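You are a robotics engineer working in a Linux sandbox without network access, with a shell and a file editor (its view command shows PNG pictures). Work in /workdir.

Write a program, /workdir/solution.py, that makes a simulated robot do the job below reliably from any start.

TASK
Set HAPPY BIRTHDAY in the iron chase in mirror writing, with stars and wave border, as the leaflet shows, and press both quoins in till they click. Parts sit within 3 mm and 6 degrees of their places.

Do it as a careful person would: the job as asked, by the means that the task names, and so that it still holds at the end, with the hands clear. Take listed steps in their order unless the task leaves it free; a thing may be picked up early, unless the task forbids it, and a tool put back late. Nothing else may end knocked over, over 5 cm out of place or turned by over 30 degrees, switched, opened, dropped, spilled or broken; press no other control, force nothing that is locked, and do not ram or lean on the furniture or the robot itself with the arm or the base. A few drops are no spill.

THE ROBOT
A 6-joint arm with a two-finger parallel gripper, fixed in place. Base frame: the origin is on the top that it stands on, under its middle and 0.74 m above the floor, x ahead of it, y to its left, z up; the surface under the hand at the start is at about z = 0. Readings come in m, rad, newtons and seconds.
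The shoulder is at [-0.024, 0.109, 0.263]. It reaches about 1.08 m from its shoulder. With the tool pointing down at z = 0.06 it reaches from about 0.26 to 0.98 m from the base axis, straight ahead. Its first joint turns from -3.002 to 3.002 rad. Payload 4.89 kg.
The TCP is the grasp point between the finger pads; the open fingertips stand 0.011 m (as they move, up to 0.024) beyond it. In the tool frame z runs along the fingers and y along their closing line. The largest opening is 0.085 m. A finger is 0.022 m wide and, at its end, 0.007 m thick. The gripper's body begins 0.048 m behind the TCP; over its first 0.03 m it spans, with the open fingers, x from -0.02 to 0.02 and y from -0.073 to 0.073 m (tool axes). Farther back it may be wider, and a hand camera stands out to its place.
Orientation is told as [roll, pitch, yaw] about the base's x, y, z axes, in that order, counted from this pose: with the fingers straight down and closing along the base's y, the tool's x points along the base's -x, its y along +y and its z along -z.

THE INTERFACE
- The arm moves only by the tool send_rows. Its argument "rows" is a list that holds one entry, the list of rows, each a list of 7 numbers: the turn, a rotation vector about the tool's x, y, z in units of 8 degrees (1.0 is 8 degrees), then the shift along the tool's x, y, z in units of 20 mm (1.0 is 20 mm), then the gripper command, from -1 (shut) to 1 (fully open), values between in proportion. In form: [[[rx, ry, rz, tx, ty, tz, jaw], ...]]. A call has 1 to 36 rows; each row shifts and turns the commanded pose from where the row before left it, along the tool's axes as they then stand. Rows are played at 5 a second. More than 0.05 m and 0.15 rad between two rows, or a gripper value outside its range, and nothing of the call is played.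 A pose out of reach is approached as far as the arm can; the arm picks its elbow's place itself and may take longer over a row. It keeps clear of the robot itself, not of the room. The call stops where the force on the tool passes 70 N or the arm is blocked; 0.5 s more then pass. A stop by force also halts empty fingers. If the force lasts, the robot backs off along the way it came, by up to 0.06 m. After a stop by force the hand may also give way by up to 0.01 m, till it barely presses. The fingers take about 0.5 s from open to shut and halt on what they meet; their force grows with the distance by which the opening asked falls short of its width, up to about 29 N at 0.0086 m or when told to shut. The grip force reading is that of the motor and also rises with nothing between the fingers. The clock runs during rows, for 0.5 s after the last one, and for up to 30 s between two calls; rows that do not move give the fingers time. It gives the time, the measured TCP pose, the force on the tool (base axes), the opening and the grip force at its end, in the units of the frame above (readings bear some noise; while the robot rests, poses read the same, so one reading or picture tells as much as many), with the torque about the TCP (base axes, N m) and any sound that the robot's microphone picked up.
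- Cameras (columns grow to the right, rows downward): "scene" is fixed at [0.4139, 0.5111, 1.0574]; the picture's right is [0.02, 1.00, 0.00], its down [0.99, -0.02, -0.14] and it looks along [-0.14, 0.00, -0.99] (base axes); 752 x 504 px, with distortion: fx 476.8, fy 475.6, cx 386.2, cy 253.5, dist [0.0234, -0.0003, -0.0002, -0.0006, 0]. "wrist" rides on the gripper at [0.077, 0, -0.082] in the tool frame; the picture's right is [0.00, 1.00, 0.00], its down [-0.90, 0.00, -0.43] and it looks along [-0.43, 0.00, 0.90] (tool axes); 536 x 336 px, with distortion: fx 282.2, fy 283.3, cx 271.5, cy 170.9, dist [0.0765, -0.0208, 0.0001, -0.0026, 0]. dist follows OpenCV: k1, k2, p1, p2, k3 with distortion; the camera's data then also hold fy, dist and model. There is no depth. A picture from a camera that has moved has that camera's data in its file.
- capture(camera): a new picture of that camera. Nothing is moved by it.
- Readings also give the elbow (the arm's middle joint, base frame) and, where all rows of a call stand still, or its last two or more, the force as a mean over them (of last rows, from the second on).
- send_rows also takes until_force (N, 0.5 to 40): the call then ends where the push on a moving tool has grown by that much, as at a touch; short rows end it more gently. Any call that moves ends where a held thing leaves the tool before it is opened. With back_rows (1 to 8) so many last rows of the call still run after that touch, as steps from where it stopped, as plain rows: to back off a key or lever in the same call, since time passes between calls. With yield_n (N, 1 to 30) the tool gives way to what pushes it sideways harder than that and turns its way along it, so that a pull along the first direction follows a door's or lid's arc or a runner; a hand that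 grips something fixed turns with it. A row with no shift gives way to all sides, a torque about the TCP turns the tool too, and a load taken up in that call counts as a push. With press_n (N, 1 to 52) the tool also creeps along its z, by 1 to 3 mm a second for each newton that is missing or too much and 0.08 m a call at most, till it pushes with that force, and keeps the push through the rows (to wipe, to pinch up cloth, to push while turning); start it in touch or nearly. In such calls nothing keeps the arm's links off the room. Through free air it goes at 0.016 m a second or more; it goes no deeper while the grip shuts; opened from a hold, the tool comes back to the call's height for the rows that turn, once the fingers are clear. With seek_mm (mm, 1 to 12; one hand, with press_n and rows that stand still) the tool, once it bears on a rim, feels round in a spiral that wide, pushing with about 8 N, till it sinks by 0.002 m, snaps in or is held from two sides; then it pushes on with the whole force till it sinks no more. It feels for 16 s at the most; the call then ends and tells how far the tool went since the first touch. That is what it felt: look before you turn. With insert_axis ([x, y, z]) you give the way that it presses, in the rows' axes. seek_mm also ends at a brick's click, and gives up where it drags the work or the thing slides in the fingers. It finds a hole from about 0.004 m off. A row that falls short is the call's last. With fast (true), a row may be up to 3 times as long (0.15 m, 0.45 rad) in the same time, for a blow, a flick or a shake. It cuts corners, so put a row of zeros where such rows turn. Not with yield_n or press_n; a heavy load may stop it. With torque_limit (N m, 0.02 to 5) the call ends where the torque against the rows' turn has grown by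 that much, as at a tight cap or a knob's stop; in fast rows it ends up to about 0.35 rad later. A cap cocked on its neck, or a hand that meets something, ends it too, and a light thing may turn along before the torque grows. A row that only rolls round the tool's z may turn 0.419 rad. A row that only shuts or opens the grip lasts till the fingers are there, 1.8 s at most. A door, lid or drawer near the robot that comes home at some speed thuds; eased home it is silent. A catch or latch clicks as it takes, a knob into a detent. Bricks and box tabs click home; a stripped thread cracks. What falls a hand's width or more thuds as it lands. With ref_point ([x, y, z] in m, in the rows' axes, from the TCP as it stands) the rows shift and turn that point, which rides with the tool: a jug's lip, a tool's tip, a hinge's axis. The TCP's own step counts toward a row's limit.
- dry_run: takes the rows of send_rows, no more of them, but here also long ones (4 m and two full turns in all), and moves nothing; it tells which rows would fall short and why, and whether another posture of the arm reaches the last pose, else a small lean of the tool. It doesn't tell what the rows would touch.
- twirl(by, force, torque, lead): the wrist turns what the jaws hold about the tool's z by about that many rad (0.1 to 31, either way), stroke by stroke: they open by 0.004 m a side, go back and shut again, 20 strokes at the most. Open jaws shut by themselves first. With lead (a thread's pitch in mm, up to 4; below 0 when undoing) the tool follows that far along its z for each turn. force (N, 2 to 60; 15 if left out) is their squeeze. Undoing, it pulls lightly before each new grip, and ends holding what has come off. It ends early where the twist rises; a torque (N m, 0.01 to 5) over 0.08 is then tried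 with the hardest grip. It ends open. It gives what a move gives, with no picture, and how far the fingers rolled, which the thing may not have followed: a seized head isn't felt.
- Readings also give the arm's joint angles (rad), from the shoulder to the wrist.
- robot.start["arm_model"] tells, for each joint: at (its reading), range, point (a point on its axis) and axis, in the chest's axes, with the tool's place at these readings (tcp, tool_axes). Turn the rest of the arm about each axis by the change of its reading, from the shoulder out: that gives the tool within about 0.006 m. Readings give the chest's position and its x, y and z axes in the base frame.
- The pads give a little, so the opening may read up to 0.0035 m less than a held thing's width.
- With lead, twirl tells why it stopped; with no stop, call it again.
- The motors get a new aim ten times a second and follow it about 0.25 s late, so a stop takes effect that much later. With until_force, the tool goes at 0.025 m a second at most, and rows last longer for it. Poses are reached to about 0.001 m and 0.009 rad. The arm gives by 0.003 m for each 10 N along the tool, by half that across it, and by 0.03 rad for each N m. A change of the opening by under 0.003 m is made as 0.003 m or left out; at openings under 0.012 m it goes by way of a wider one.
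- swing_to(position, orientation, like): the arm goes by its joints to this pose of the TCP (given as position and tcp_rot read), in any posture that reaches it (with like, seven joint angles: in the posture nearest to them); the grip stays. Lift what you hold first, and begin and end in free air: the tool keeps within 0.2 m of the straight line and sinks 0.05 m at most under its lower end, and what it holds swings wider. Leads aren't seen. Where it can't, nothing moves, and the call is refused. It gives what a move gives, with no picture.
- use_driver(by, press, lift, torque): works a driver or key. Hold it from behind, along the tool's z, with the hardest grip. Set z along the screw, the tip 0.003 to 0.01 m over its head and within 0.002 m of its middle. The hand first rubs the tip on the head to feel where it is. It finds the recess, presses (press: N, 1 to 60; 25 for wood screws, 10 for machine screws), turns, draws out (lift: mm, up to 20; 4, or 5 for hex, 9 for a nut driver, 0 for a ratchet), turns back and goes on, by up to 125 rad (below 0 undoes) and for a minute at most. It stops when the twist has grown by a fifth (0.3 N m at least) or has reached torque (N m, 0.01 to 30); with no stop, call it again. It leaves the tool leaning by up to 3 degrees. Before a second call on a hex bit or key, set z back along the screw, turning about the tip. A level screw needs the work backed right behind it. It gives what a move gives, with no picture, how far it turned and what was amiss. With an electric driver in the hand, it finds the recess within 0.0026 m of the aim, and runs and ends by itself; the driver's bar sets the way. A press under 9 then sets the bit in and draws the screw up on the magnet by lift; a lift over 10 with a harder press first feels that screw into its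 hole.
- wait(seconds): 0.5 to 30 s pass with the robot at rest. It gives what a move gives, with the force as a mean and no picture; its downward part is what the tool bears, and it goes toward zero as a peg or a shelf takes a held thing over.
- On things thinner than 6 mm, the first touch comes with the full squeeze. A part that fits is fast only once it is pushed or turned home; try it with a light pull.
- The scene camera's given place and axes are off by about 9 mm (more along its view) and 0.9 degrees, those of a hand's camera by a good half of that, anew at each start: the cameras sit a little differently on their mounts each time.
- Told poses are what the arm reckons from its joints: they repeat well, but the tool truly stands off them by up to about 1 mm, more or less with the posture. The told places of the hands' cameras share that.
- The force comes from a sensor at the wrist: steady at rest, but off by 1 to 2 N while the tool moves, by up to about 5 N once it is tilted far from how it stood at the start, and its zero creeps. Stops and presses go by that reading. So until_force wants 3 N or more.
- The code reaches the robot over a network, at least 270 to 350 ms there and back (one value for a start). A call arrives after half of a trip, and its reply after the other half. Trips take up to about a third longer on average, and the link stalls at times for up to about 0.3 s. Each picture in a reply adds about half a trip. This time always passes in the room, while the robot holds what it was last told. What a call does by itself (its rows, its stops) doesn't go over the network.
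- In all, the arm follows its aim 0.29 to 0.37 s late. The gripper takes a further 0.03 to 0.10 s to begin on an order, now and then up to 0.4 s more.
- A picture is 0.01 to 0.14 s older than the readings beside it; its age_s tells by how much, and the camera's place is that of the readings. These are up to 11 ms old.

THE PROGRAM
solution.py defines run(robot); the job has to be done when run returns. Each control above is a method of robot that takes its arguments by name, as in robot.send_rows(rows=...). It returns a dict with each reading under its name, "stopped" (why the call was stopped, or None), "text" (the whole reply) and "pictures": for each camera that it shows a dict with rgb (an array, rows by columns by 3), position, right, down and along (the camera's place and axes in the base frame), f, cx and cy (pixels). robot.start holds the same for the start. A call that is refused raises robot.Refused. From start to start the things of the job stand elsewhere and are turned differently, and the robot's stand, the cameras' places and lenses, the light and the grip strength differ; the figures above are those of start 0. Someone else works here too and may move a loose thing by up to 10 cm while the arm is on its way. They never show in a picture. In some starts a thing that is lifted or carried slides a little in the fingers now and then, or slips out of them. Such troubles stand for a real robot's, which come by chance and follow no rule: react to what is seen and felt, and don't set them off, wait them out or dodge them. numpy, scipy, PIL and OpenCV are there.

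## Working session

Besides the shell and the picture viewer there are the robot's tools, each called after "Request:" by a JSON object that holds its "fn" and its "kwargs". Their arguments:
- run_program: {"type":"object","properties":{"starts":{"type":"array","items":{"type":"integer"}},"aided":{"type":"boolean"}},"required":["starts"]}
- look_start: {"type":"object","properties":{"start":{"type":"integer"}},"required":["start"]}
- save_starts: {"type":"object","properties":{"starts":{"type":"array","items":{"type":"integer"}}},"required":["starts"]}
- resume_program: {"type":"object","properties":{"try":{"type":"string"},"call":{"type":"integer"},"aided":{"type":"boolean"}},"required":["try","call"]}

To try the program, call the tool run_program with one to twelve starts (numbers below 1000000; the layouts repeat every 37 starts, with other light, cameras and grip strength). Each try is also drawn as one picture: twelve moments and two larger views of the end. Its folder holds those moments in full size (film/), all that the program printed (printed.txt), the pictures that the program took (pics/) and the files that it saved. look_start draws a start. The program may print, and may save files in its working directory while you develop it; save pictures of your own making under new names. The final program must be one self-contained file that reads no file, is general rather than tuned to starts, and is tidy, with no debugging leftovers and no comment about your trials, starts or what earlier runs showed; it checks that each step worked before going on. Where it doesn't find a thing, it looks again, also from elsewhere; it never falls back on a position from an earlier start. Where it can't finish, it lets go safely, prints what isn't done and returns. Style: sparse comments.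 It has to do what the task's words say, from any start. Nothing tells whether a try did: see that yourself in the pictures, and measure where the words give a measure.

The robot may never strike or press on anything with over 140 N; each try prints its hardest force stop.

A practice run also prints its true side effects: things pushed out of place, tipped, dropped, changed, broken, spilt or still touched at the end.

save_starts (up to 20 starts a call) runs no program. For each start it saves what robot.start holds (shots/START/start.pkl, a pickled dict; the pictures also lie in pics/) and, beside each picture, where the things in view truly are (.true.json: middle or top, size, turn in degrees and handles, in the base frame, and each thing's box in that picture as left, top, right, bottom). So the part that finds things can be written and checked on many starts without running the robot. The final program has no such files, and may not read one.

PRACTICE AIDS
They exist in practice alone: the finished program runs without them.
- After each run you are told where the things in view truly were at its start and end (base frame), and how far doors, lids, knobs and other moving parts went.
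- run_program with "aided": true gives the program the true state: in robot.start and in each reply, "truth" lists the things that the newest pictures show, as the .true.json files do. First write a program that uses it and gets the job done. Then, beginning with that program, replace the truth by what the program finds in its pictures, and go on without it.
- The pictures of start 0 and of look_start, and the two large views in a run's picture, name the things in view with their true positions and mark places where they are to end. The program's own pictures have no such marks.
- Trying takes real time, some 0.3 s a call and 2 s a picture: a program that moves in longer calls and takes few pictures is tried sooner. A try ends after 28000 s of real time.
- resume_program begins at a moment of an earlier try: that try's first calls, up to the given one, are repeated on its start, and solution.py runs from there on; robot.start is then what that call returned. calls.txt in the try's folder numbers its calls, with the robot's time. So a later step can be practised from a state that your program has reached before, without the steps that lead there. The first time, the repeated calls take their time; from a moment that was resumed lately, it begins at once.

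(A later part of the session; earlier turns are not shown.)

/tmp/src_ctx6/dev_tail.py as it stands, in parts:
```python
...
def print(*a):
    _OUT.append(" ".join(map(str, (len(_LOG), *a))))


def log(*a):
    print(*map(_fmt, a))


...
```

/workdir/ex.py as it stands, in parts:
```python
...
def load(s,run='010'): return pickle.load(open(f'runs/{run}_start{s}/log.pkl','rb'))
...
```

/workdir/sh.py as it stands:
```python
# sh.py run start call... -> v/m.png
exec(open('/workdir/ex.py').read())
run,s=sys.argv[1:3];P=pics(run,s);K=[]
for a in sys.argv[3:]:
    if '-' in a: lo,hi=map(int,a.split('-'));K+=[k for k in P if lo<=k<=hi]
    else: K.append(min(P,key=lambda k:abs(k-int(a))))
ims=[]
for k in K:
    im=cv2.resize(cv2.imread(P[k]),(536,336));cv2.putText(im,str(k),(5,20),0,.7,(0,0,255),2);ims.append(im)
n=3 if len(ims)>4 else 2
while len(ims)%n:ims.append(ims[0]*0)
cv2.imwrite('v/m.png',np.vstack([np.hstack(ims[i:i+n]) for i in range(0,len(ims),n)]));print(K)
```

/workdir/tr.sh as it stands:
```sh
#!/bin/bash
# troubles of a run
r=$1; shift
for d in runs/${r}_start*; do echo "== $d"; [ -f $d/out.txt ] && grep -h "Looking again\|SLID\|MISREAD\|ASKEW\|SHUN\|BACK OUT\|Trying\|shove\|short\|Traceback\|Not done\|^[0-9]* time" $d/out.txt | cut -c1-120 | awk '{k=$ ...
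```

View /workdir/v/m.png

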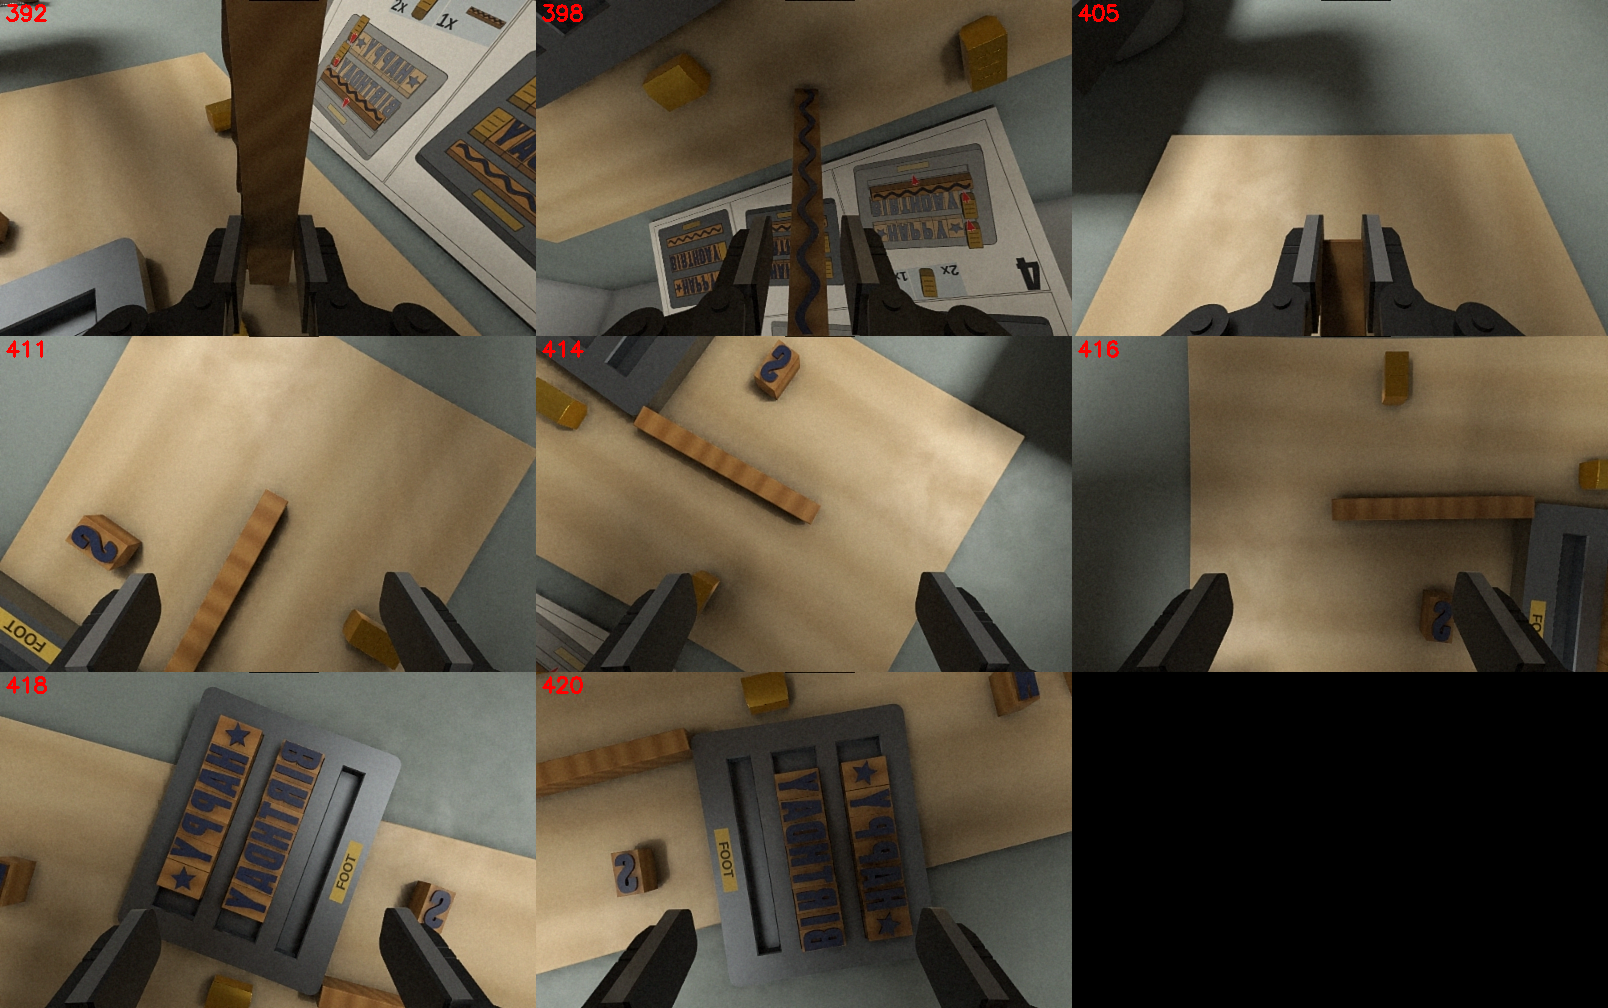

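```bash
cd /workdir; cat > calls.py <<'E'
import sys,pickle,numpy as np
run,s,a,b=sys.argv[1:5]
st,L=pickle.load(open(f'runs/{run}_start{s}/log.pkl','rb'))
np.set_printoptions(precision=3,suppress=True,linewidth=200)
for i in range(int(a),int(b)+1):
    n,k,r=L[i-1]
    if n=='capture':print(i,'capture');continue
    print(i,len(k['rows'][0]),{x:y for x,y in k.items() if x!='rows'},np.array(r['position']),np.array(r['tcp_rot']),'F',np.array(r['force']),'M',np.array(r['moment']),r['opening'],r['grip_force'],str(r['stopped'])[:50],r.get('heard') or '')
E
python3 calls.py 017 6 385 410; ls runs/017_start6/film; grep -v "part <" runs/017_start25/out.txt | awk '$1>=505 && $1<=620' | cut -c1-190
```

```text
385 36 {} [ 0.474 -0.292  0.182] [ 0.036 -0.337  1.428] F [ 0.5 -0.5  0.2] M [0.06 0.04 0.03] 0.0356 0.1 None 
386 4 {} [ 0.472 -0.276  0.092] [ 0.002 -0.351  1.576] F [ 0.2 -0.4  0.4] M [0.02 0.01 0.02] 0.0356 0.1 None 
387 capture
388 13 {'until_force': 8} [ 0.471 -0.277  0.037] [ 0.    -0.349  1.602] F [ 0.4 -0.2  0.4] M [0.02 0.03 0.03] 0.0356 0.0 None 
389 2 {} [ 0.471 -0.278  0.038] [-0.002 -0.347  1.6  ] F [-0.1 -0.1  2.8] M [-0.03  0.01  0.  ] 0.0211 28.5 None 
390 4 {} [ 0.471 -0.277  0.091] [ 0.    -0.349  1.602] F [ 0.3 -0.2 -0.7] M [0.05 0.02 0.01] 0.0211 27.7 None 
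391 29 {} [ 0.36  -0.541  0.08 ] [-0.012  1.223 -2.103] F [2.5 1.7 1.7] M [-0.4   0.23  0.17] 0.0211 28.0 None 
392 capture
393 12 {'until_force': 8} [ 0.387 -0.496  0.067] [-0.011  1.222 -2.1  ] F [2.  1.5 1.1] M [-0.34  0.15  0.11] 0.0211 27.6 None 
394 13 {'until_force': 3} [ 0.386 -0.496  0.064] [-0.007  1.225 -2.098] F [2.6 1.5 2.6] M [-0.3   0.14  0.15] 0.0211 28.2 stopped in row 7: the force on the tool changed by 
395 2 {} [ 0.386 -0.496  0.064] [-0.007  1.223 -2.098] F [2.4 1.1 1.8] M [-0.35  0.2   0.19] 0.0288 0.1 None 
396 4 {} [ 0.36  -0.541  0.082] [-0.009  1.223 -2.098] F [2.5 1.8 1.9] M [-0.37  0.21  0.13] 0.0293 0.0 None 
397 23 {} [ 0.363 -0.451  0.147] [ 0.004 -0.522 -0.525] F [-0.3  1.3  0.8] M [-0.26 -0.08 -0.09] 0.0288 0.1 None 
398 capture
399 12 {'until_force': 8} [ 0.386 -0.463  0.099] [ 0.003 -0.522 -0.565] F [-0.9  1.2  0.6] M [-0.26 -0.17 -0.06] 0.0288 0.0 None 
400 2 {} [ 0.386 -0.463  0.099] [ 0.004 -0.524 -0.566] F [-0.8  1.4  1.1] M [-0.3  -0.17 -0.08] 0.0167 27.1 None 
401 4 {} [ 0.362 -0.449  0.146] [ 0.004 -0.522 -0.565] F [-0.6  1.1 -0.5] M [-0.26 -0.16 -0.09] 0.0167 28.2 None 
402 19 {} [ 0.31  -0.328  0.091] [ 0.     1.067 -1.571] F [ 2.9 15.1  7.8] M [0.02 0.09 0.33] 0.0172 27.9 None 
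403 2 {} [ 0.31  -0.328  0.09 ] [-0.004  1.065 -1.574] F [ 2.5 14.7  6.5] M [0.05 0.1  0.28] 0.0172 27.7 None 
404 1 {} [ 0.311 -0.332  0.09 ] [-0.007  1.051 -1.577] F [ 2.8 14.7  4.8] M [0.27 0.13 0.29] 0.0172 27.7 None 
405 capture
406 11 {'until_force': 8} [ 0.311 -0.335  0.042] [-0.004  1.042 -1.569] F [ 2.6 11.1  3. ] M [-0.24  0.08  0.3 ] 0.0167 28.1 None 
407 13 {'until_force': 3} [ 0.311 -0.335  0.038] [-0.004  1.043 -1.569] F [2.  0.4 2.9] M [-0.18  0.09  0.23] 0.0167 27.9 stopped in row 6: the force on the tool changed by 
408 2 {} [ 0.311 -0.335  0.038] [-0.004  1.043 -1.569] F [1.8 0.2 1.8] M [-0.21  0.14  0.27] 0.0249 0.0 None 
409 4 {} [ 0.311 -0.335  0.093] [-0.004  1.043 -1.569] F [1.6 0.5 1.3] M [-0.16  0.13  0.22] 0.0249 0.1 None 
410 6 {} [ 0.33  -0.354  0.118] [-0.007  0.44  -1.049] F [-0.2 -0.3  0.4] M [ 0.05 -0.04  0.02] 0.0851 0.0 None 
00_0s.png
01_46s.png
02_115s.png
03_206s.png
04_323s.png
05_504s.png
06_691s.png
07_908s.png
08_1119s.png
09_1383s.png
10_1710s.png
11_2120s.png
505 brink False [-5.3 -0.  14.6]
506 sink 4 True [-5.  -0.4 -0.1] [-0.6, -0.2, 1.0]
508 slide True [ 0.6 -0.5  0.9] [-2.5, 0.4, -0.1]
511 seated Y True <Y e0.90 L0.99 v1 > [-0.5 -5.2 -5.2 -0.6  0.8 -0.4] [64.1 75.4]
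511 shove <wave e0.19 L0.00 v3 sure flat [0.41, 0.41, 0.31, 0.3]> [   0. 1000.    0.] [ 19.2 165.1   4. ]
515 pushed False [-158.  -152.5   -0.3]
531 shift <wave e0.22 L0.30 v3 sure flat [0.57, 0.57, 0.57, 0.27]> [  -0. 1000.   -0.] [-191.5  165.1    4. ] lean 1.00 1.00 to [   0. 1000.    0.] [-210.   90.   13.] 
533 confirm wave True <wave e0.00 L0.00 v1 flat > [-0.   5.7  0.  -0.8 -0.   0.1]
535 grip 23.2m 23.0m [-2.  -2.  -3.   0.8  0.1  0.1]
538 inspect True <wave e0.00 L0.00 v1 > [ 0.  24.9 -0.1  0.4  1.1  0.8]
548 staged <wave e0.44 L0.67 v3 sure flat [0.41, 0.41, 0.33, 0.17]> [   -0. -1000.    -0.] [ 3.   1.8  0.  -0.1  0.   0.5]
548 shift <wave e0.44 L0.67 v3 sure flat [0.41, 0.41, 0.33, 0.17]> [   -0. -1000.    -0.] [-210.8   91.1   13. ] lean 0.50 0.87 to [1000.    0.    0.] [-150.    90.    82.5] 
550 confirm wave True <wave e0.00 L0.00 v1 flat > [ 0.   0.8 -0.   2.5 -0.  -0.1]
552 grip 23.2m 23.0m [-1.8 -2.2 -5.4 -0.1  0.3 -0.1]
555 inspect True <wave e0.00 L0.00 v1 > [-0.3 22.1  0.2  1.1  1.2 -0.1]
559 staged <wave e0.44 L0.00 v3 sure flat [0.41, 0.41, 0.33, 0.17]> [1000.    0.    0.] [ 1.  -1.7 -0.2  3.3  0.1 -0. ]
559 shift <wave e0.44 L0.00 v3 sure flat [0.41, 0.41, 0.33, 0.17]> [1000.    0.    0.] [-150.    89.9   82.5] lean 0.64 0.77 to [   0.    0. 1000.] [-240.   90.   16.] 
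563 confirm wave True <wave e0.73 L0.00 v1 flat > [ 4.2 -0.  -0.  -0.   0.5  2.5]
565 grip 16.7m 17.0m [-1.   0.3  2.5 -0.5  0.3  0.4]
570 inspect True <wave e0.67 L0.00 v1 > [ 0.6 -6.1  0.7  0.6  0.6  2.1]
580 staged <wave e0.58 L0.90 v3 sure flat [0.58, 0.58, 0.3, 0.29]> [   0.    0. 1000.] [ 0.8  0.2 -4.2 -0.7  0.7  2.3]
582 confirm wave True <wave e0.75 L0.97 v1 flat > [ 0.  -0.  -0.5 -0.4 -0.1  0. ]
584 grip 16.7m 17.0m [ 2.  -3.   0.4 -0.3 -0.3  0.1]
587 inspect True <wave e0.71 L0.95 v1 > [ 0.1  0.2  0.5 -0.   0.6  0.1]
587 chase [63. 35.] [ 0.6 -3.7  0.3 -0.1 -0.3  0.3]
588 brink False [-4.9 -0.6 13.6]
592 sink 4 False [-5.  -1.1  4.8] [-0.4, -1.0, -0.2]
593 slide True [ 0.7 -0.7 10.3] [-1.9, 0.1, -0.4]
594 level False [-0.  -0.7  4.5] [-0.  -0.8  4.8] [0.0, -0.03, 0.01]
595 down [-0.  -1.   0.1] [-0.  -1.1  0.1] [-0.03, -0.08, 0.02]
598 seated wave True <wave e0.69 L0.95 v1 > [-3.4  0.7  1.1 -0.2  0.3  0.7] [63.6 76.5]
598 shift <quoin e0.66 v5 sure flat [0.72, 0.62, 0.44, 0.4]> [1000.   -0.    0.] [97.8 82.3 13.5] lean 1.00 1.00 to [1000.    0.    0.] [-180.    60.    13.5] 
600 confirm quoin True <quoin e0.80 v1 flat > [ 6.4 -0.  -0.   0.   0.4 -0.2]
602 grip 21.9m 22.0m [ 2.   0.   2.1 -0.2  0.3  0.7]
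605 inspect True <quoin e0.56 v1 > [ -0.  -27.5   0.    0.3   0.5  -0.2]
615 staged <quoin e0.75 v3 sure flat [0.78, 0.65, 0.4, 0.3]> [1000.    0.   -0.] [ 2.2  5.   0.   0.2 -0.3 -0.6]
615 shift <quoin e0.75 v3 sure flat [0.78, 0.65, 0.4, 0.3]> [1000.    0.   -0.] [-179.6   59.3   13.5] lean 0.87 0.50 to [   0.    0. 1000.] [-180.    60.    15.5] 
617 confirm quoin True <quoin e0.76 v1 flat > [-0.3 -0.   0.  -0.  -0.1  0.7]
619 grip 34.0m 34.0m [ 2.2  3.6  0.3 -0.1  0.6 -0. ]
```

```bash
cd /workdir; grep -v "part <" runs/017_start25/out.txt | awk '($1>=155 && $1<=200)||($1>=328 && $1<=400)' | cut -c1-170; python3 calls.py 017 25 160 172 | cut -c1-210; python3 sh.py 017 25 160-176
```

```text
155 brink False [-4.   0.2 13.8]
159 sink 4 True [-4.8 -0.5 10.8] [0.2, -1.0, 0.4]
160 sink 8 True [-4.6 -0.6 10. ] [0.1, -1.2, -0.1]
161 seek None [-13.8  -1.    0.8]
163 slide True [-13.8  -1.1   1. ] [0.5, -2.9, 3.1]
164 slide True [-13.4  -1.2   1. ] [0.4, -3.3, 3.1]
167 seated Y False <Y e0.11 L-0.20 v1 > [-5.3  1.4 -1.1 -4.5  0.2 -0.7] [54.2 72.7]
168 short [ 0.   5.6 -5.5 -0.5  1.   3.7]
171 closely Y [False] <Y e0.07 L-0.04 v1 > [-2.3  4.6  2.2  1.2  0.3 -0.1]
173 closely Y [False, False] <Y e0.09 L0.41 v1 > [ -3.2   3.3 -71.9   1.2  -0.6  -0.3]
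175 closely Y [False, False, False] <Y e0.12 L0.24 v1 > [-3.1  3.1 -7.8  1.9  0.9 -0.4]
175 Looking again: 'Y' does not sit in its place
175 trouble 409.40 
188 shift <Y e0.71 L0.96 v3 sure > [-30.9   5.8 999.5] [-39.3  10.1  23.1] lean 1.00 1.00 to [   0.    0. 1000.] [-270.   90.   16.] 
190 confirm Y True <Y e0.85 L0.98 v1 > [  1.9 -23.7   1.5   0.4  -0.   -0. ]
192 grip 34.0m 34.0m [ 2.7  5.7  3.2  0.4 -0.5 -0.1]
195 inspect True <Y e0.82 L0.95 v1 > [ 0.2  1.4 -0.3 -0.7 -0.2 -0.3]
329 inspect True <T e0.54 L0.91 v1 > [-0.1 95.1  0.1  1.3  1.1 -1. ]
329 chase [60.6 79.8] [ 4.7  5.9  0.5 -0.3 -0.5  0.4]
330 brink False [-5.3  0.2 14.1]
331 sink 4 True [-5.  -0.1  9.3] [-0.3, -0.8, 0.1]
332 sink 8 True [-4.8 -0.5  8.2] [-0.5, -1.7, -0.7]
333 seek None [-14.2  -0.7  -0.6]
335 slide True [-15.   -0.6  -0.7] [-1.5, -0.8, 3.0]
336 slide True [-14.7  -0.6  -0.7] [-0.6, -1.2, 2.8]
339 seated T False <T e0.03 L0.02 v1 > [-13.8  -0.3  -1.   -3.3  -0.1  -0.5] [53.6 70.7]
340 short [ 6.   5.6  0.8 -1.8  0.1  4. ]
343 closely T [False] <T e0.05 L0.25 v1 > [ -2.4   0.7 -13.5  -0.5   0.8  -0.1]
345 closely T [False, False] <T e0.22 L0.60 v1 > [ 5.8  1.9 16.2  0.7 -1.8 -0.9]
347 closely T [False, False, False] <T e0.11 L0.20 v1 > [  1.1  -2.2 -84.4  -1.    0.3  -0.2]
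347 Looking again: 'T' does not sit in its place
347 trouble 869.00 
360 Looking again: 'T' is not found
360 trouble 904.50 
160 12 {'until_force': 8} [0.145 0.6   0.063] [-0.014 -0.002  0.78 ] F [ 0.1 -1.2 -0.1] M [ 0.12 -0.06  0.  ] 0.034 41.3 stopped in row 6: the force on the tool changed by 
161 3 {'press_n': 8, 'seek_mm': 3, 'insert_axis': [np.float64(-1.125593956555788e-06), np.float64(-7.313580989850018e-17), np.float64(0.9999999999993661)]} [0.14  0.593 0.054] [-0.012  0.     0.787] F [ 4.4 -3.
162 1 {} [0.139 0.593 0.054] [-0.016  0.     0.786] F [ 5.  -2.6  5.4] M [-0.02 -0.1  -0.02] 0.034 42.3 None 
163 16 {'until_force': 3} [0.14  0.593 0.054] [-0.014  0.001  0.787] F [ 2.4 -1.7  3.1] M [ 0.02 -0.13  0.  ] 0.034 41.3 stopped in row 3: the force on the tool changed by 
164 16 {'until_force': 6} [0.14  0.594 0.054] [-0.014  0.001  0.787] F [ 2.6 -2.   3.1] M [ 0.07 -0.1   0.  ] 0.034 42.0 stopped in row 3: the force on the tool changed by 
165 2 {} [0.14  0.593 0.054] [-0.012  0.003  0.787] F [-0.1 -0.1  0.1] M [ 0.01 -0.03  0.02] 0.0429 0.1 None 
166 4 {} [0.139 0.594 0.107] [-0.012  0.003  0.787] F [-0.7  0.  -0.2] M [ 0.01 -0.12  0.  ] 0.0429 0.1 None 
167 capture
168 5 {} [0.183 0.614 0.089] [0.002 0.449 0.269] F [-1.5 -0.9 -0.3] M [ 0.04 -0.17  0.  ] 0.0853 0.1 None 
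169 2 {} [0.183 0.614 0.088] [0.002 0.449 0.269] F [-1.6 -1.  -0.3] M [ 0.05 -0.17  0.  ] 0.0853 0.1 None 
170 1 {} [0.186 0.613 0.091] [-0.002  0.441  0.258] F [-1.5 -0.5 -0.6] M [-0.02 -0.16  0.01] 0.0853 0.1 None 
171 capture
172 9 {} [0.179 0.621 0.093] [0.333 0.235 1.421] F [-0.9 -1.   0. ] M [ 0.07 -0.13 -0.01] 0.0853 0.0 None 
[167, 171, 173, 175]
```

View /workdir/v/m.png

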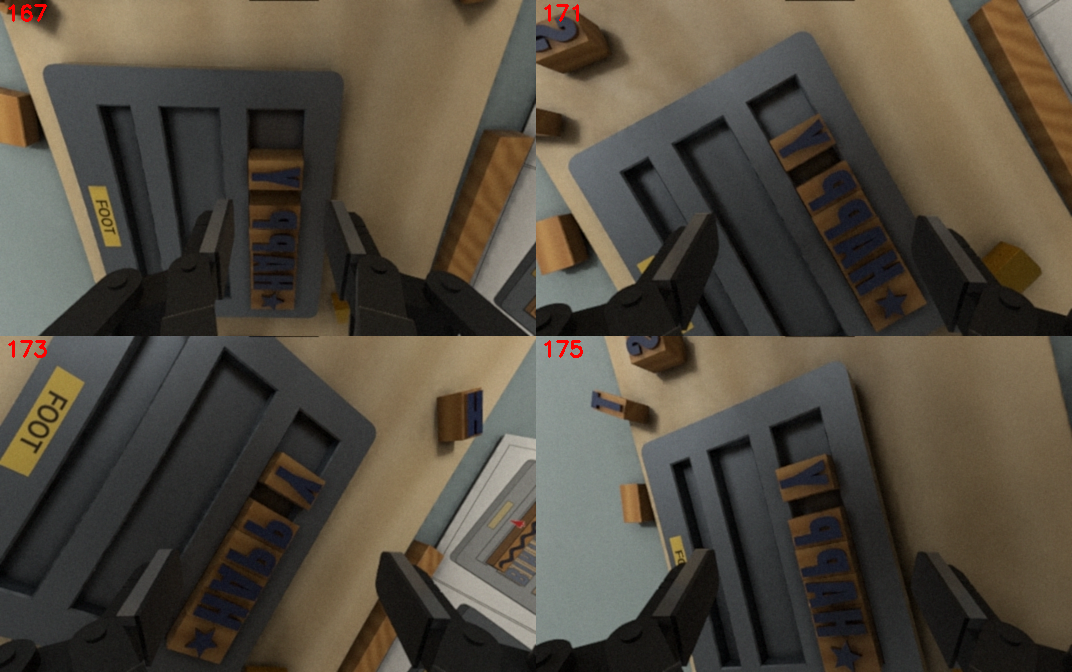

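```bash
cd /workdir; for d in runs/013_start* runs/017_start*; do [ -f $d/out.txt ] || continue; echo "$d inserts $(grep -c ' brink' $d/out.txt) sink8 $(grep -c 'sink 8' $d/out.txt) seeks $(grep -c ' seek' $d/out.txt)"; grep -B2 -A3 ' seek' $d/out.txt | grep "sink\|seek\|slide" | cut -c1-80 | paste -sd'|' | sed 's/|\([0-9]* sink 4\)/\n\1/g' | cut -c1-260; done; grep -v "part <" runs/017_start36/out.txt | awk '($1>=80 && $1<=175)' | cut -c1-150
```

```text
runs/013_start0 inserts 18 sink8 7 seeks 3
170 sink 4 True [-4.9  0.3  8.7] [0.9, 0.0, 1.4]|171 sink 8 True [-4.7 -0.   8.2] [0.4, 0.1, 2.0]|172 seek stopped in row 3: it sank and bears agai [-4.7 -0.3 -1.4]|174 slide True [-0.4 -0.5 -0.1] [-1.8, 0.6, 1.2]
274 sink 4 True [-5.5  0.7  9.5] [-0.2, 0.7, 0.5]|275 sink 8 True [-5.1  0.6  9.6] [-1.1, 1.1, 0.4]|276 seek stopped in row 3: it sank and bears agai [-6.3  1.3 -0.7]|278 slide False [ 1.3  1.3 -0.1] [-2.2, -0.3, 0.9]
368 sink 4 True [-5.6  0.1 10.3] [-0.5, 0.8, -0.2]|369 sink 8 True [-5.2  0.8  9.7] [-0.5, 0.8, -1.7]|370 seek stopped in row 3: it sank and bears agai [-6.1  1.2  0.3]|372 slide True [0.1 1.1 0.8] [-2.4, 0.8, -0.8]
runs/013_start15 inserts 0 sink8 0 seeks 0

runs/013_start2 inserts 12 sink8 10 seeks 3
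281 sink 4 True [-5.1 -0.5 10.7] [-1.1, 0.3, 0.9]|282 sink 8 True [-5.4 -0.1 10.2] [-0.9, 0.5, 1.4]|283 seek stopped in row 3: it sank and bears agai [-6.   1.2 -0.1]|285 slide False [1.5 1.4 1.7] [-0.8, 2.4, 0.5]
300 sink 4 True [-5.3  0.3  9.8] [-0.3, 0.0, 0.7]|301 sink 8 True [-5.4  0.7  9.5] [-0.6, 0.0, 1.2]|302 seek stopped in row 3: it sank and bears agai [-3.6  0.9  0.2]|304 slide True [-0.3  1.5  1.5] [-1.7, 0.1, 0.2]
319 sink 4 True [-4.9 -0.5 10.5] [-0.3, 0.1, 1.4]|320 sink 8 True [-5.  -0.5 10. ] [-0.3, -0.1, 1.0]|321 seek stopped in row 3: it sank and bears agai [-5.5  1.3 -1. ]|323 slide False [0.8 1.4 0.1] [-2.6, -0.1, 0.4]
runs/013_start25 inserts 6 sink8 6 seeks 6
82 sink 4 True [-5.  -0.4 11.9] [0.0, -0.7, 0.6]|83 sink 8 True [-4.6 -0.8 11.3] [-0.2, -0.8, 1.0]|84 seek stopped in row 3: it sank and bears agai [-6.2 -1.2  1.7]|86 slide True [-1.  -1.1  2.8] [-1.3, 0.7, 0.2]
99 sink 4 True [-4.8 -0.3 11.2] [0.2, -0.3, 0.8]|100 sink 8 True [-4.5 -0.7 10.7] [0.6, -0.5, 1.0]|101 seek stopped in row 3: it sank and bears agai [-5.4 -1.4  0.1]|103 slide True [-0.4 -1.6  2.1] [-1.6, -0.5, -0.1]
115 sink 4 True [-4.5  0.1 10.7] [-0.3, 0.3, 0.9]|116 sink 8 True [-4.3  0.2 10.7] [-0.5, -0.1, 1.0]|117 seek stopped in row 3: it sank and bears agai [-4.  -2.3 -0.6]|119 slide True [-0.4 -2.   0.4] [-2.7, 0.7, 0.0]
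131 sink 4 True [-4.6  0.4  9.6] [-0.4, -0.1, 0.7]|132 sink 8 True [-4.5  0.5  9.6] [-0.1, -0.1, 1.1]|133 seek stopped in row 3: it sank and bears agai [-4.4 -2.2 -1.4]|135 slide True [-0.5 -2.2 -0.8] [-2.7, 0.0, -0.2]
147 sink 4 True [-5.   0.4  8.6] [-0.3, -0.6, 1.0]|148 sink 8 True [-4.9  0.5  8.6] [-0.6, -0.7, 0.9]|149 seek stopped in row 3: it sank and bears agai [-3.7 -2.3 -2.4]|151 slide True [-3.2 -2.4 -1.6] [-3.2, -0.8, 0.2]|152 slide True [-2.9 -2.5 -1.6] [-3.8, -0
164 sink 4 True [-4.6 -0.2  8.2] [-0.5, -0.7, 0.2]|165 sink 8 True [-4.4 -0.7  7.8] [0.2, -0.9, 0.6]|166 seek stopped in row 3: it sank and bears agai [-6.2 -1.5 -2.3]|168 slide True [-0.2 -1.4 -1.3] [-2.4, -0.6, 0.0]
runs/013_start27 inserts 11 sink8 7 seeks 6
86 sink 4 True [-4.8 -0.3  8. ] [0.1, -0.3, 0.7]|87 sink 8 True [-4.4 -0.4  7.5] [0.0, -0.3, 0.5]|88 seek stopped in row 3: it sank and bears agai [-4.6 -1.5 -2.6]|90 slide False [ 1.7 -1.4 -1.9] [-0.4, -0.3, -0.3]
150 sink 4 True [-5.  -0.4 11. ] [-0.9, 0.1, 0.7]|151 sink 8 True [-4.7 -0.8 10.5] [-1.1, -0.4, 0.2]|152 seek stopped in row 3: it sank and bears agai [-5.9 -0.9  0.3]|154 slide True [ 0.4 -1.2  1.6] [-1.8, -0.2, -0.4]
168 sink 4 True [-4.3  0.7  8.9] [-0.1, 0.3, 0.2]|169 sink 8 True [-3.8 -1.1  7.8] [-0.8, 0.3, 0.8]|170 seek stopped in row 3: it sank and bears agai [-4.2 -1.8 -1.8]|172 slide True [ 0.1 -1.8 -1.1] [-1.3, 0.1, -0.4]
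184 sink 4 True [-4.5  0.3  8.6] [-0.1, -0.5, 0.3]|185 sink 8 True [-4.3  0.3  8.6] [-0.2, -0.4, 0.8]|186 seek stopped in row 3: it sank and bears agai [-4.5 -1.5 -2.2]|188 slide False [ 0.7 -1.4 -1.5] [-2.1, -1.1, 0.2]
243 sink 4 True [-4.8 -0.   8.1] [-0.8, -0.1, 0.6]|244 sink 8 True [-4.4 -1.   7.5] [-1.3, 0.0, 0.8]|245 seek stopped in row 3: it sank and bears agai [-5.  -1.2 -2.7]|247 slide True [-0.9 -1.4 -1.3] [-2.3, -0.4, 0.2]
259 sink 4 True [-4.9  0.2 10.7] [-0.6, 0.2, 0.2]|260 sink 8 True [-4.5 -0.5  9.9] [-0.9, -0.1, 0.4]|261 seek stopped in row 3: it sank and bears agai [-4.1 -1.4 -0.5]|263 slide True [-0.8 -1.4  1. ] [-1.9, -0.1, -0.4]
runs/013_start31 inserts 14 sink8 5 seeks 1
378 sink 4 True [-5.  -0.7  9.6] [-1.2, -0.9, 0.9]|379 sink 8 True [-5.  -0.5  9.1] [-1.2, -1.1, 0.7]|380 seek stopped in row 3: it sank and bears agai [-4.7  0.2  0.1]|382 slide True [-0.8  0.2  1.1] [-2.4, 0.7, 0.3]
runs/013_start34 inserts 18 sink8 6 seeks 0

runs/013_start4 inserts 18 sink8 8 seeks 0

runs/013_start5 inserts 18 sink8 8 seeks 0

runs/017_start13 inserts 15 sink8 11 seeks 0

runs/017_start25 inserts 20 sink8 17 seeks 15
75 sink 4 True [-5.  -0.3 11.9] [0.5, -0.5, 0.6]|76 sink 8 True [-4.5 -0.9 11.3] [0.9, -0.6, 0.7]|77 seek stopped in row 3: it sank and bears agai [-5.4 -0.9  1.5]|79 slide True [-0.4 -1.3  2.4] [-1.8, -0.1, -0.2]
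91 sink 4 True [-5.3  0.  12.2] [-0.3, -0.7, 0.0]|92 sink 8 True [-4.9 -0.5 11.6] [-0.2, -0.5, 0.9]|93 seek stopped in row 3: it sank and bears agai [-5.  -1.1  1.3]|95 slide True [ 0.3 -1.3  2.1] [-2.4, -0.1, -0.1]
107 sink 4 True [-4.5  0.2  9.9] [-0.3, -0.3, 0.6]|108 sink 8 True [-4.3  0.3  9.9] [-1.0, 0.1, 0.6]|109 seek stopped in row 3: it sank and bears agai [-4.1 -2.1 -1.2]|111 slide True [-0.7 -2.2 -0.3] [-2.2, 0.1, -0.5]
123 sink 4 True [-5.3 -0.1  9.3] [0.1, 0.1, 1.1]|124 sink 8 True [-5.2 -0.   9.3] [0.1, -0.2, 1.3]|125 seek stopped in row 3: it sank and bears agai [-3.7 -2.2 -1.9]|127 slide True [-0.8 -2.3 -1.1] [-2.8, -0.3, -0.5]
139 sink 4 True [-4.7  0.2  8.6] [-0.1, -0.9, 1.0]|140 sink 8 True [-4.7  0.2  8.6] [-0.2, -0.7, 1.2]|141 seek stopped in row 3: it sank and bears agai [-4.3 -2.4 -2.5]|143 slide True [-3.7 -2.3 -1.9] [-2.0, -0.2, 0.5]|144 slide True [-3.5 -2.2 -1.8] [-3.2, -0
159 sink 4 True [-4.8 -0.5 10.8] [0.2, -1.0, 0.4]|160 sink 8 True [-4.6 -0.6 10. ] [0.1, -1.2, -0.1]|161 seek None [-13.8  -1.    0.8]|163 slide True [-13.8  -1.1   1. ] [0.5, -2.9, 3.1]|164 slide True [-13.4  -1.2   1. ] [0.4, -3.3, 3.1]
238 sink 4 True [-5.2 -0.1 12.9] [-0.2, -1.2, 0.1]|239 sink 8 True [-5.  -0.5 12.6] [0.3, -1.2, 0.8]|240 seek stopped in row 3: it sank and bears agai [-5.5 -1.   2.4]|242 slide True [-2.  -0.9  3.3] [-2.9, -0.2, -0.6]|243 slide True [-1.6 -1.1  3.4] [-4.3, 0.
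255 sink 4 True [-4.4 -0.2 11.2] [-0.4, -1.6, 1.0]|256 sink 8 True [-4.1 -0.6 10.8] [0.1, -1.5, 1.0]|257 seek stopped in row 3: it sank and bears agai [-3.9 -1.2  0.5]|259 slide True [-0.4 -1.1  1.4] [-2.3, -0.8, -0.4]
285 sink 4 True [-4.  -0.7  8.8] [0.3, -0.8, -0.4]|286 sink 8 True [-3.9 -0.7  8.7] [0.3, -0.5, -0.1]|287 seek stopped in row 3: it sank and bears agai [-5.2 -1.  -0.7]|289 slide True [ 0.6 -1.   0.1] [-1.7, -0.3, -0.0]
315 sink 4 True [-5.3 -0.2  9.7] [-0.7, -0.8, 0.2]|316 sink 8 True [-5.2 -1.   9.1] [-0.5, -0.4, 0.8]|317 seek stopped in row 3: it sank and bears agai [-5.5 -0.8 -0.4]|319 slide True [-0.1 -1.3  0.5] [-2.8, 0.2, -0.2]
331 sink 4 True [-5.  -0.1  9.3] [-0.3, -0.8, 0.1]|332 sink 8 True [-4.8 -0.5  8.2] [-0.5, -1.7, -0.7]|333 seek None [-14.2  -0.7  -0.6]|335 slide True [-15.   -0.6  -0.7] [-1.5, -0.8, 3.0]|336 slide True [-14.7  -0.6  -0.7] [-0.6, -1.2, 2.8]
443 sink 4 True [-4.2  0.1  9.6] [-0.1, -0.6, 0.5]|444 sink 8 True [-4.  -0.4  9.1] [0.3, -0.8, 0.4]|445 seek stopped in row 3: it sank and bears agai [-5.1 -0.7 -0.4]|447 slide True [-0.1 -0.6  0.2] [-2.3, 0.3, -0.2]
461 sink 4 True [-4.8  0.   9.7] [-0.2, -0.3, 0.9]|462 sink 8 True [-4.3 -0.4  9.2] [0.3, -0.5, 0.9]|463 seek stopped in row 3: it sank and bears agai [-5.  -0.5 -0.5]|465 slide True [-1.3 -0.7  0.2] [-2.7, -0.0, 0.7]
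477 sink 4 True [-4.5  0.1 10.7] [-0.4, -0.5, 0.6]|478 sink 8 True [-4.2 -0.7 10. ] [0.4, -0.6, 0.6]|479 seek stopped in row 3: it sank and bears agai [-4.1 -0.6  0.4]|481 slide True [ 0.8 -1.   1.1] [-2.8, 0.2, -0.6]
641 sink 4 True [-0.7  0.   7.9] [-0.3, -1.8, 0.7]|642 sink 8 True [-0.6 -0.3  7.6] [-0.8, -1.8, 0.6]|643 seek stopped in row 3: it sank and bears agai [-2.7 -1.4 -1.3]
runs/017_start28 inserts 18 sink8 12 seeks 7
91 sink 4 True [-5.2 -0.5  7.9] [-0.2, 0.1, 0.8]|92 sink 8 True [-5.1 -0.8  7.6] [-0.6, 0.3, 1.2]|93 seek stopped in row 3: it sank and bears agai [-5.5 -1.4 -2.6]|95 slide True [ 0.6 -1.4 -1.5] [-1.5, 0.2, 0.1]
108 sink 4 True [-4.5  0.5  7.9] [0.2, -0.1, 0.5]|109 sink 8 True [-4.4  0.5  7.9] [0.6, -0.2, 0.9]|110 seek stopped in row 3: it sank and bears agai [-4.5 -2.  -3.1]|112 slide True [ 1.7 -2.1 -2. ] [-1.3, 0.1, 0.1]
124 sink 4 True [-4.3 -0.1  7.9] [0.2, 0.2, 0.9]|125 sink 8 True [-4.   0.   7.9] [0.0, 0.1, 1.4]|126 seek stopped in row 3: it sank and bears agai [-2.5 -2.6 -2.4]|128 slide False [ 1.9 -2.1 -1.8] [-0.8, 0.2, -0.1]
140 sink 4 True [-5.   0.1  8.4] [0.3, 0.2, 0.0]|141 sink 8 True [-4.8  0.2  8.5] [0.4, 0.5, 1.0]|142 seek stopped in row 3: it sank and bears agai [-5.5 -1.7 -2.5]|144 slide True [ 1.1 -1.7 -0.8] [-1.4, 0.3, -0.1]
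169 sink 4 True [-4.7 -0.8  8.8] [0.1, 0.2, 0.9]|170 sink 8 True [-4.8 -1.   8.6] [0.2, 0.0, 1.6]|171 seek stopped in row 3: it sank and bears agai [-4.6 -1.5 -1.2]|173 slide True [-1.1 -1.7  0.1] [-1.8, 1.0, 0.5]
185 sink 4 True [-4.6 -0.1 10.5] [0.3, -0.3, 1.2]|186 sink 8 True [-4.7 -0.1 10.4] [-0.2, -0.2, 1.1]|187 seek stopped in row 3: it sank and bears agai [-5.1 -1.2 -0.5]|189 slide True [-1.2 -1.2  0.7] [-1.2, 0.9, -0.0]
216 sink 4 True [-4.8 -0.2  8.4] [-0.1, -0.5, 0.6]|217 sink 8 True [-4.7 -1.   7.7] [0.0, -0.6, 1.0]|218 seek stopped in row 3: it sank and bears agai [-5.  -1.4 -1.9]|220 slide True [-2.3 -1.2 -1.1] [-1.4, 0.4, 0.7]|221 slide True [-1.6 -1.6 -1.2] [-2.6, 0.5,
runs/017_start31 inserts 18 sink8 4 seeks 1
296 sink 4 True [-5.4 -0.2  9.4] [-2.5, -1.3, 1.7]|297 sink 8 True [-5.5 -0.2  9.3] [-2.1, -2.0, 2.0]|298 seek stopped in row 3: it sank and bears agai [-5.6  0.2 -0.3]|300 slide True [-0.7  0.   1. ] [-0.8, 1.2, 0.7]
runs/017_start36 inserts 33 sink8 12 seeks 6
74 sink 4 True [-4.3  0.4 10.4] [0.9, -0.6, 1.1]|75 sink 8 True [-4.3 -0.1 10. ] [1.5, -0.9, 1.6]|76 seek stopped in row 3: it sank and bears agai [-3.9 -0.4  0.3]|78 slide True [-0.8 -0.3  1. ] [-1.8, -0.6, 0.1]
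91 sink 4 True [-5.2 -0.2 10.4] [0.8, -0.7, 0.6]|92 sink 8 True [-5.2 -0.6  9.6] [0.4, -1.1, -0.3]|93 seek None [-13.2  -0.5   0.6]|95 slide True [-13.3  -0.6   0.7] [-0.1, -1.3, 3.1]|96 slide True [-12.3  -0.6   0.3] [0.7, -1.7, 5.0]
334 sink 4 True [-4.8 -0.1 10.9] [0.5, 0.1, 0.8]|335 sink 8 True [-4.9 -0.4 10.3] [0.0, 0.1, 0.0]|336 seek None [-10.7  -1.2   1.1]|338 slide True [-12.7  -1.5   1. ] [1.6, 3.0, 2.7]|339 slide True [-11.7  -1.6   1.1] [1.7, 3.0, 3.0]
434 sink 4 True [-4.9 -0.3  8.4] [0.3, 0.0, 1.6]|435 sink 8 True [-4.7 -0.7  8. ] [0.9, 0.0, 1.8]|436 seek stopped in row 3: it sank and bears agai [-4.9 -1.7 -2. ]|438 slide True [ 0.2 -1.6 -1.2] [-1.3, 0.4, 0.6]
450 sink 4 True [-4.4 -0.3  8.1] [0.2, -0.5, 1.1]|451 sink 8 True [-4.4 -0.4  7.9] [0.6, 0.0, 1.2]|452 seek stopped in row 3: it sank and bears agai [-4.6 -1.1 -2. ]|454 slide True [-0.2 -1.  -1.3] [-2.1, 0.3, 0.7]
501 sink 4 True [-4.5  0.6 11.4] [0.4, -0.4, 0.7]|502 sink 8 True [-4.2  0.2 11. ] [0.7, -0.4, 1.0]|503 seek stopped in row 3: it sank and bears agai [-5.  -0.1  0.9]|505 slide True [-1.1 -0.1  2. ] [-2.2, 0.1, 0.0]
runs/017_start45 inserts 18 sink8 11 seeks 6
105 sink 4 True [-4.5  0.3  8.1] [-0.6, -0.6, 0.4]|106 sink 8 True [-4.3 -0.3  7.5] [-2.9, -2.4, 1.5]|107 seek stopped in row 3: it sank and bears agai [-4.7 -0.6 -2.4]|109 slide False [ 2.  -0.7 -0.7] [1.1, -1.0, -0.6]
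124 sink 4 True [-4.1  0.4  9.2] [-1.1, -1.0, 0.2]|125 sink 8 True [-4.  -0.   8.8] [-2.6, -2.3, 1.1]|126 seek stopped in row 3: it sank and bears agai [-5.1 -0.  -1.1]|128 slide False [ 0.9 -0.6  0.3] [0.1, 0.0, -0.5]
140 sink 4 True [-4.4 -0.2  8.1] [-0.2, -0.9, 1.0]|141 sink 8 True [-4.2 -0.5  7.7] [-0.4, -1.2, 1.1]|142 seek stopped in row 3: it sank and bears agai [-5.6 -0.9 -1.8]|144 slide True [ 0.9 -1.  -1. ] [-1.1, -0.9, -0.8]
241 sink 4 True [-4.8  0.1  8.1] [-0.4, -1.2, -0.3]|242 sink 8 True [-4.6 -0.4  7.1] [-0.6, -0.9, -0.2]|243 seek stopped in row 3: it sank and bears agai [-6.3 -2.5 -1.6]|245 slide True [-0.5 -2.1 -0.6] [-0.8, 0.2, 0.6]
257 sink 4 True [-4.7 -0.5  7.7] [-0.6, -1.3, -0.1]|258 sink 8 True [-5.  -0.4  7.5] [-0.8, -1.0, -0.5]|259 seek stopped in row 3: it sank and bears agai [-7.1 -0.7 -1.4]|261 slide True [-0.9 -0.6 -0.5] [-0.9, -0.4, -0.5]
467 sink 4 True [-4.9 -0.5 10.8] [1.0, -0.4, 0.4]|468 sink 8 True [-4.7  0.3 10.2] [1.7, -0.7, 0.8]|469 seek stopped in row 3: it sank and bears agai [-5.9  0.4  0.3]|471 slide True [0.1 0.7 1.8] [-0.9, 1.0, -0.1]
runs/017_start6 inserts 21 sink8 7 seeks 5
90 sink 4 True [-5.4  0.2 11.3] [-0.7, 0.0, 1.1]|91 sink 8 True [-5.4  0.1 11.2] [-0.7, 0.3, 1.2]|92 seek stopped in row 3: it sank and bears agai [-5.1 -0.4  1.6]|94 slide True [ 1.  -0.2  2.5] [-0.8, 0.4, 0.3]
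134 sink 4 True [-5.7  0.1  9.4] [-0.3, 0.2, 0.4]|135 sink 8 True [-5.8  0.   9.3] [-0.7, 0.2, 0.6]|136 seek stopped in row 3: it sank and bears agai [-5.3 -0.7 -0.5]|138 slide True [-1.7 -0.6  0.6] [-1.7, 0.2, -0.0]|139 slide True [-1.4 -0.9  0.7] [-3.2, -0.1
152 sink 4 True [-5.2 -0.2  9.4] [-0.1, 0.2, 0.6]|153 sink 8 True [-5.2 -0.3  9.2] [-0.4, 0.7, 1.2]|154 seek stopped in row 3: it sank and bears agai [-6.  -1.  -0.4]|156 slide True [-0.8 -0.9  0.2] [-2.0, 0.2, -0.3]
168 sink 4 True [-4.7 -0.2 10. ] [-0.3, 0.7, 0.5]|169 sink 8 True [-4.7 -0.4  9.7] [0.1, 0.8, 1.3]|170 seek stopped in row 3: it sank and bears agai [-4.8 -1.  -0.1]|172 slide True [-2.8 -0.7  0.8] [-1.2, -0.1, 0.2]|173 slide True [-2.2 -0.6  1.2] [-3.3, -0.1,
201 sink 4 True [-5.4  0.1  9.4] [-0.3, 0.2, 0.8]|202 sink 8 True [-5.4 -0.1  9.1] [0.0, 0.7, 0.7]|203 seek stopped in row 3: it sank and bears agai [-5.4  0.  -0.3]|205 slide False [ 1.2 -0.1  1.1] [-0.8, 0.1, 0.1]
81 seated * True <* e0.57 L0.94 v1 > [ 12.9 -14.1  12.   -1.    0.4   0.9] [57.3 47.4]
83 confirm H True <H e0.84 L0.92 v1 flat > [ 0.  -0.  -2.3  0.2  0.3 -0. ]
85 grip 33.9m 34.0m [-1.  -0.   3.5  0.1 -0.1 -0. ]
88 inspect True <H e0.63 L0.80 v1 > [ 0.1 18.6 -0.1 -1.3 -0.7  2.1]
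88 chase [61.3 79.6] [  4.  -12.3  11.3  -0.1   0.1   0.4]
89 brink False [-5.1  0.1 13.7]
91 sink 4 True [-5.2 -0.2 10.4] [0.8, -0.7, 0.6]
92 sink 8 True [-5.2 -0.6  9.6] [0.4, -1.1, -0.3]
93 seek None [-13.2  -0.5   0.6]
95 slide True [-13.3  -0.6   0.7] [-0.1, -1.3, 3.1]
96 slide True [-12.3  -0.6   0.3] [0.7, -1.7, 5.0]
99 seated H False <H e0.06 L-0.18 v1 > [ 2.5  1.8 10.   2.7 -0.1 -0.4] [65.1 74.5]
100 short [  0.6 -10.    1.5  -2.1   0.3   3.6]
103 closely H [False] <H e0.10 L0.12 v1 > [ 4.9 -1.3 23.4 -1.8 -0.2 -0.4]
105 closely H [False, False] <H e0.18 L-0.17 v1 > [ -3.1   2.7 -38.6   0.1   0.3   0.1]
107 closely H [False, False, False] <H e0.05 L0.07 v1 > [-1.  -1.7  0.2 -0.8 -0.  -0.1]
107 Looking again: 'H' does not sit in its place
107 trouble 252.60 
114 confirm H True <H e0.90 L0.95 v1 flat > [-0.   0.  -1.4  0.4 -0.1  0. ]
116 grip 33.9m 34.0m [-1.   0.  -0.8 -0.5  0.4  0.3]
119 inspect True <H e0.54 L0.81 v1 > [-0.2 56.   0.4 -0.8 -0.6  1.4]
119 chase [58.7 74. ] [-9.7 -4.2  4.2 -0.5  0.9  0.4]
120 brink True [-5.2  0.6 23. ]
123 inspect True <H e0.51 L0.79 v1 > [-0.4 11.2  0.6 -2.2 -0.4  2.5]
123 chase [60.  75.7] [-0.5 -1.1 -0.8  0.   0.1 -0. ]
124 brink True [-5.1  0.9 22.8]
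127 inspect True <H e0.57 L0.81 v1 > [-0.1  7.8  0.2 -1.7 -0.2  2.4]
127 chase [58.8 73.4] [ 2.7  2.6 -0.6  0.3  0.2  0.4]
128 brink True [-4.2  0.7 22.4]
129 Looking again: 'H' does not go into its channel
129 trouble 301.10 
148 inspect True <H e0.72 L0.88 v1 > [ 0.  14.1 -0.  -3.3  0.8  4.5]
148 SLID
154 staged <H e0.89 L0.98 v1 sure flat > [  -0.   -0. 1000.] [-2.  -0.1 -3.4  0.3 -0.3 -4.1]
156 confirm H True <H e0.89 L0.94 v1 flat > [-0.   0.   0.9  0.2 -0.1 -0. ]
158 grip 33.9m 34.0m [-0.   5.   0.6 -0.1  0.3  0.6]
161 inspect True <H e0.61 L0.80 v1 > [-0.1 70.4  0.2 -0.3 -0.4  0.9]
161 chase [59.6 78.4] [-9.7 -4.5  3.3 -0.8  0.7 -0.3]
162 brink True [-4.5  0.1 23.7]
165 inspect True <H e0.58 L0.80 v1 > [-0.2 18.4  0.3 -2.2 -0.5  2.7]
165 chase [63.4 80.1] [-1.   1.6 -0.8  0.3  0.3 -0.1]
166 brink True [-5.   0.3 23.8]
169 inspect True <H e0.58 L0.80 v1 > [-0.1 68.9  0.2 -0.4 -0.2  1. ]
169 chase [56.5 74.8] [ 2.9 -3.2  0.3  0.2 -0.1  0.5]
170 brink True [-5.5  0.1 22.9]
171 Looking again: 'H' does not go into its channel
171 trouble 408.00 
```

```bash
cd /workdir; for s in 13 36; do grep "part <" runs/017_start$s/out.txt | grep -v "sure flat" | cut -c1-150 | awk '{if(c[$3 $4]++<3)print}' | head -14; grep "wave" runs/017_start$s/out.txt | grep -v "not found"| head -8 | cut -c1-170; python3 -c "
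import json,glob
for c in ('scene','wrist'):
  for t in json.load(open('shots/$s/pics/000_%s.true.json'%c))['things']:
    if 'wave' in t['name']:print(t)"; done; python3 sh.py 017 13 2-40 | head -3
```

```text
98 part <* e0.59 L0.96 v3 sure > [319.1 154.7  12.5] [ 270.6 -273.7  923. ]
98 part <?12 e0.15 v5 flat [0.31, 0.27, 0.24, 0.24]> [ 52.4 142.   16. ] [   0.   -0. 1000.]
669 part <?18 e0.37 v5 flat [0.47, 0.45, 0.45, 0.43]> [ 57.1 141.5  16. ] [  -0.    0. 1000.]
750 part <?18 e0.39 v5 flat [0.49, 0.47, 0.46, 0.45]> [ 57.7 141.9  16. ] [   0.    0. 1000.]
1058 part <?15 e0.33 v5 flat [0.47, 0.45, 0.43, 0.43]> [ 96.8 139.7  16. ] [  -0.    0. 1000.]
1131 Not done: 'wave' is not set in line 3.
62 part <quoin e0.72 v5 flat [0.69, 0.62, 0.4, 0.33]> [-210.   132.6   13.5] [1000.   -0.    0.]
112 part <quoin e0.72 v5 flat [0.69, 0.62, 0.4, 0.33]> [-210.   132.6   13.5] [1000.   -0.    0.]
146 part <quoin e0.72 v5 flat [0.69, 0.62, 0.4, 0.33]> [-210.   132.6   13.5] [1000.   -0.    0.]
146 part <?18 e0.27 v5 flat [0.28, 0.27, 0.27, 0.27]> [135.3 145.3  16. ] [    0.     0. -1000.]
182 part <?18 e0.27 v5 flat [0.28, 0.27, 0.27, 0.27]> [135.3 145.3  16. ] [    0.     0. -1000.]
304 part <H e0.76 L0.92 v3 sure > [36.3 10.5 23.5] [ 41.1 -11.5 999.1]
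304 part <quoin e0.39 v5 flat [0.38, 0.37, 0.23, 0.21]> [-203.6  126.7   21.5] [  -0. 1000.   -0.]
304 part <quoin e0.49 v5 flat [0.46, 0.44, 0.29, 0.14]> [-216.7  136.9   21.5] [   0. 1000.   -0.]
393 part <H e0.68 L0.89 v4 sure > [36.6 10.  23.6] [ 41.4   0.6 999.1]
646 part <?18 e0.11 v5 flat [0.26, 0.26, 0.25, 0.24]> [161.1 142.2  16. ] [  -0.    0. 1000.]
800 part <?18 e0.31 v5 flat [0.46, 0.45, 0.44, 0.41]> [150.1 143.6  16. ] [  -0.   -0. 1000.]
903 part <?18 e0.39 v5 flat [0.5, 0.44, 0.43, 0.42]> [149.1 143.3  16. ] [   0.    0. 1000.]
903 part <?12 e0.26 v5 flat [0.4, 0.34, 0.32, 0.23]> [114.4 145.2  10.5] [-1000.    -0.    -0.]
994 part <?20 e0.21 v5 flat [0.38, 0.36, 0.35, 0.35]> [115.6 144.4  16. ] [   0.   -0. 1000.]
1229 part <wave e0.06 L-0.10 v3 sure flat [0.42, 0.26, 0.26, 0.24]> [142.8 143.4  16. ] [   0.    0. 1000.]
1231 confirm wave False <wave e0.11 L0.42 v1 flat > [ 0.   0.  -0.5 -5.1  0.1 -0. ]
1235 confirm wave True <wave e0.72 L0.97 v1 flat > [ 0.  -0.  -1.  -1.5  0.3  0. ]
1240 inspect True <wave e0.73 L0.97 v1 > [ 0.   1.8  2.3  0.   0.4 -0.1]
1250 seated wave True <wave e0.75 L0.95 v1 > [ 1.1 57.4 -0.2 -1.3  0.4  4.3] [65.2 77. ]
1315 closely wave [False] <wave e0.74 L0.97 v1 > [ 2.8 69.9  2.7 -2.   0.2  5.9]
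1317 closely wave [False, False] <wave e0.69 L0.95 v1 > [ 6.2 67.7  0.1 -2.1 -0.3  6. ]
1319 closely wave [False, False, False] <wave e0.86 L0.94 v1 > [24.5 70.8  1.  -2.   0.7  5.8]
[3, 5, 7, 9, 11, 13, 16, 18, 20, 22, 24, 26, 28, 30, 32, 34, 36, 38, 40]
```

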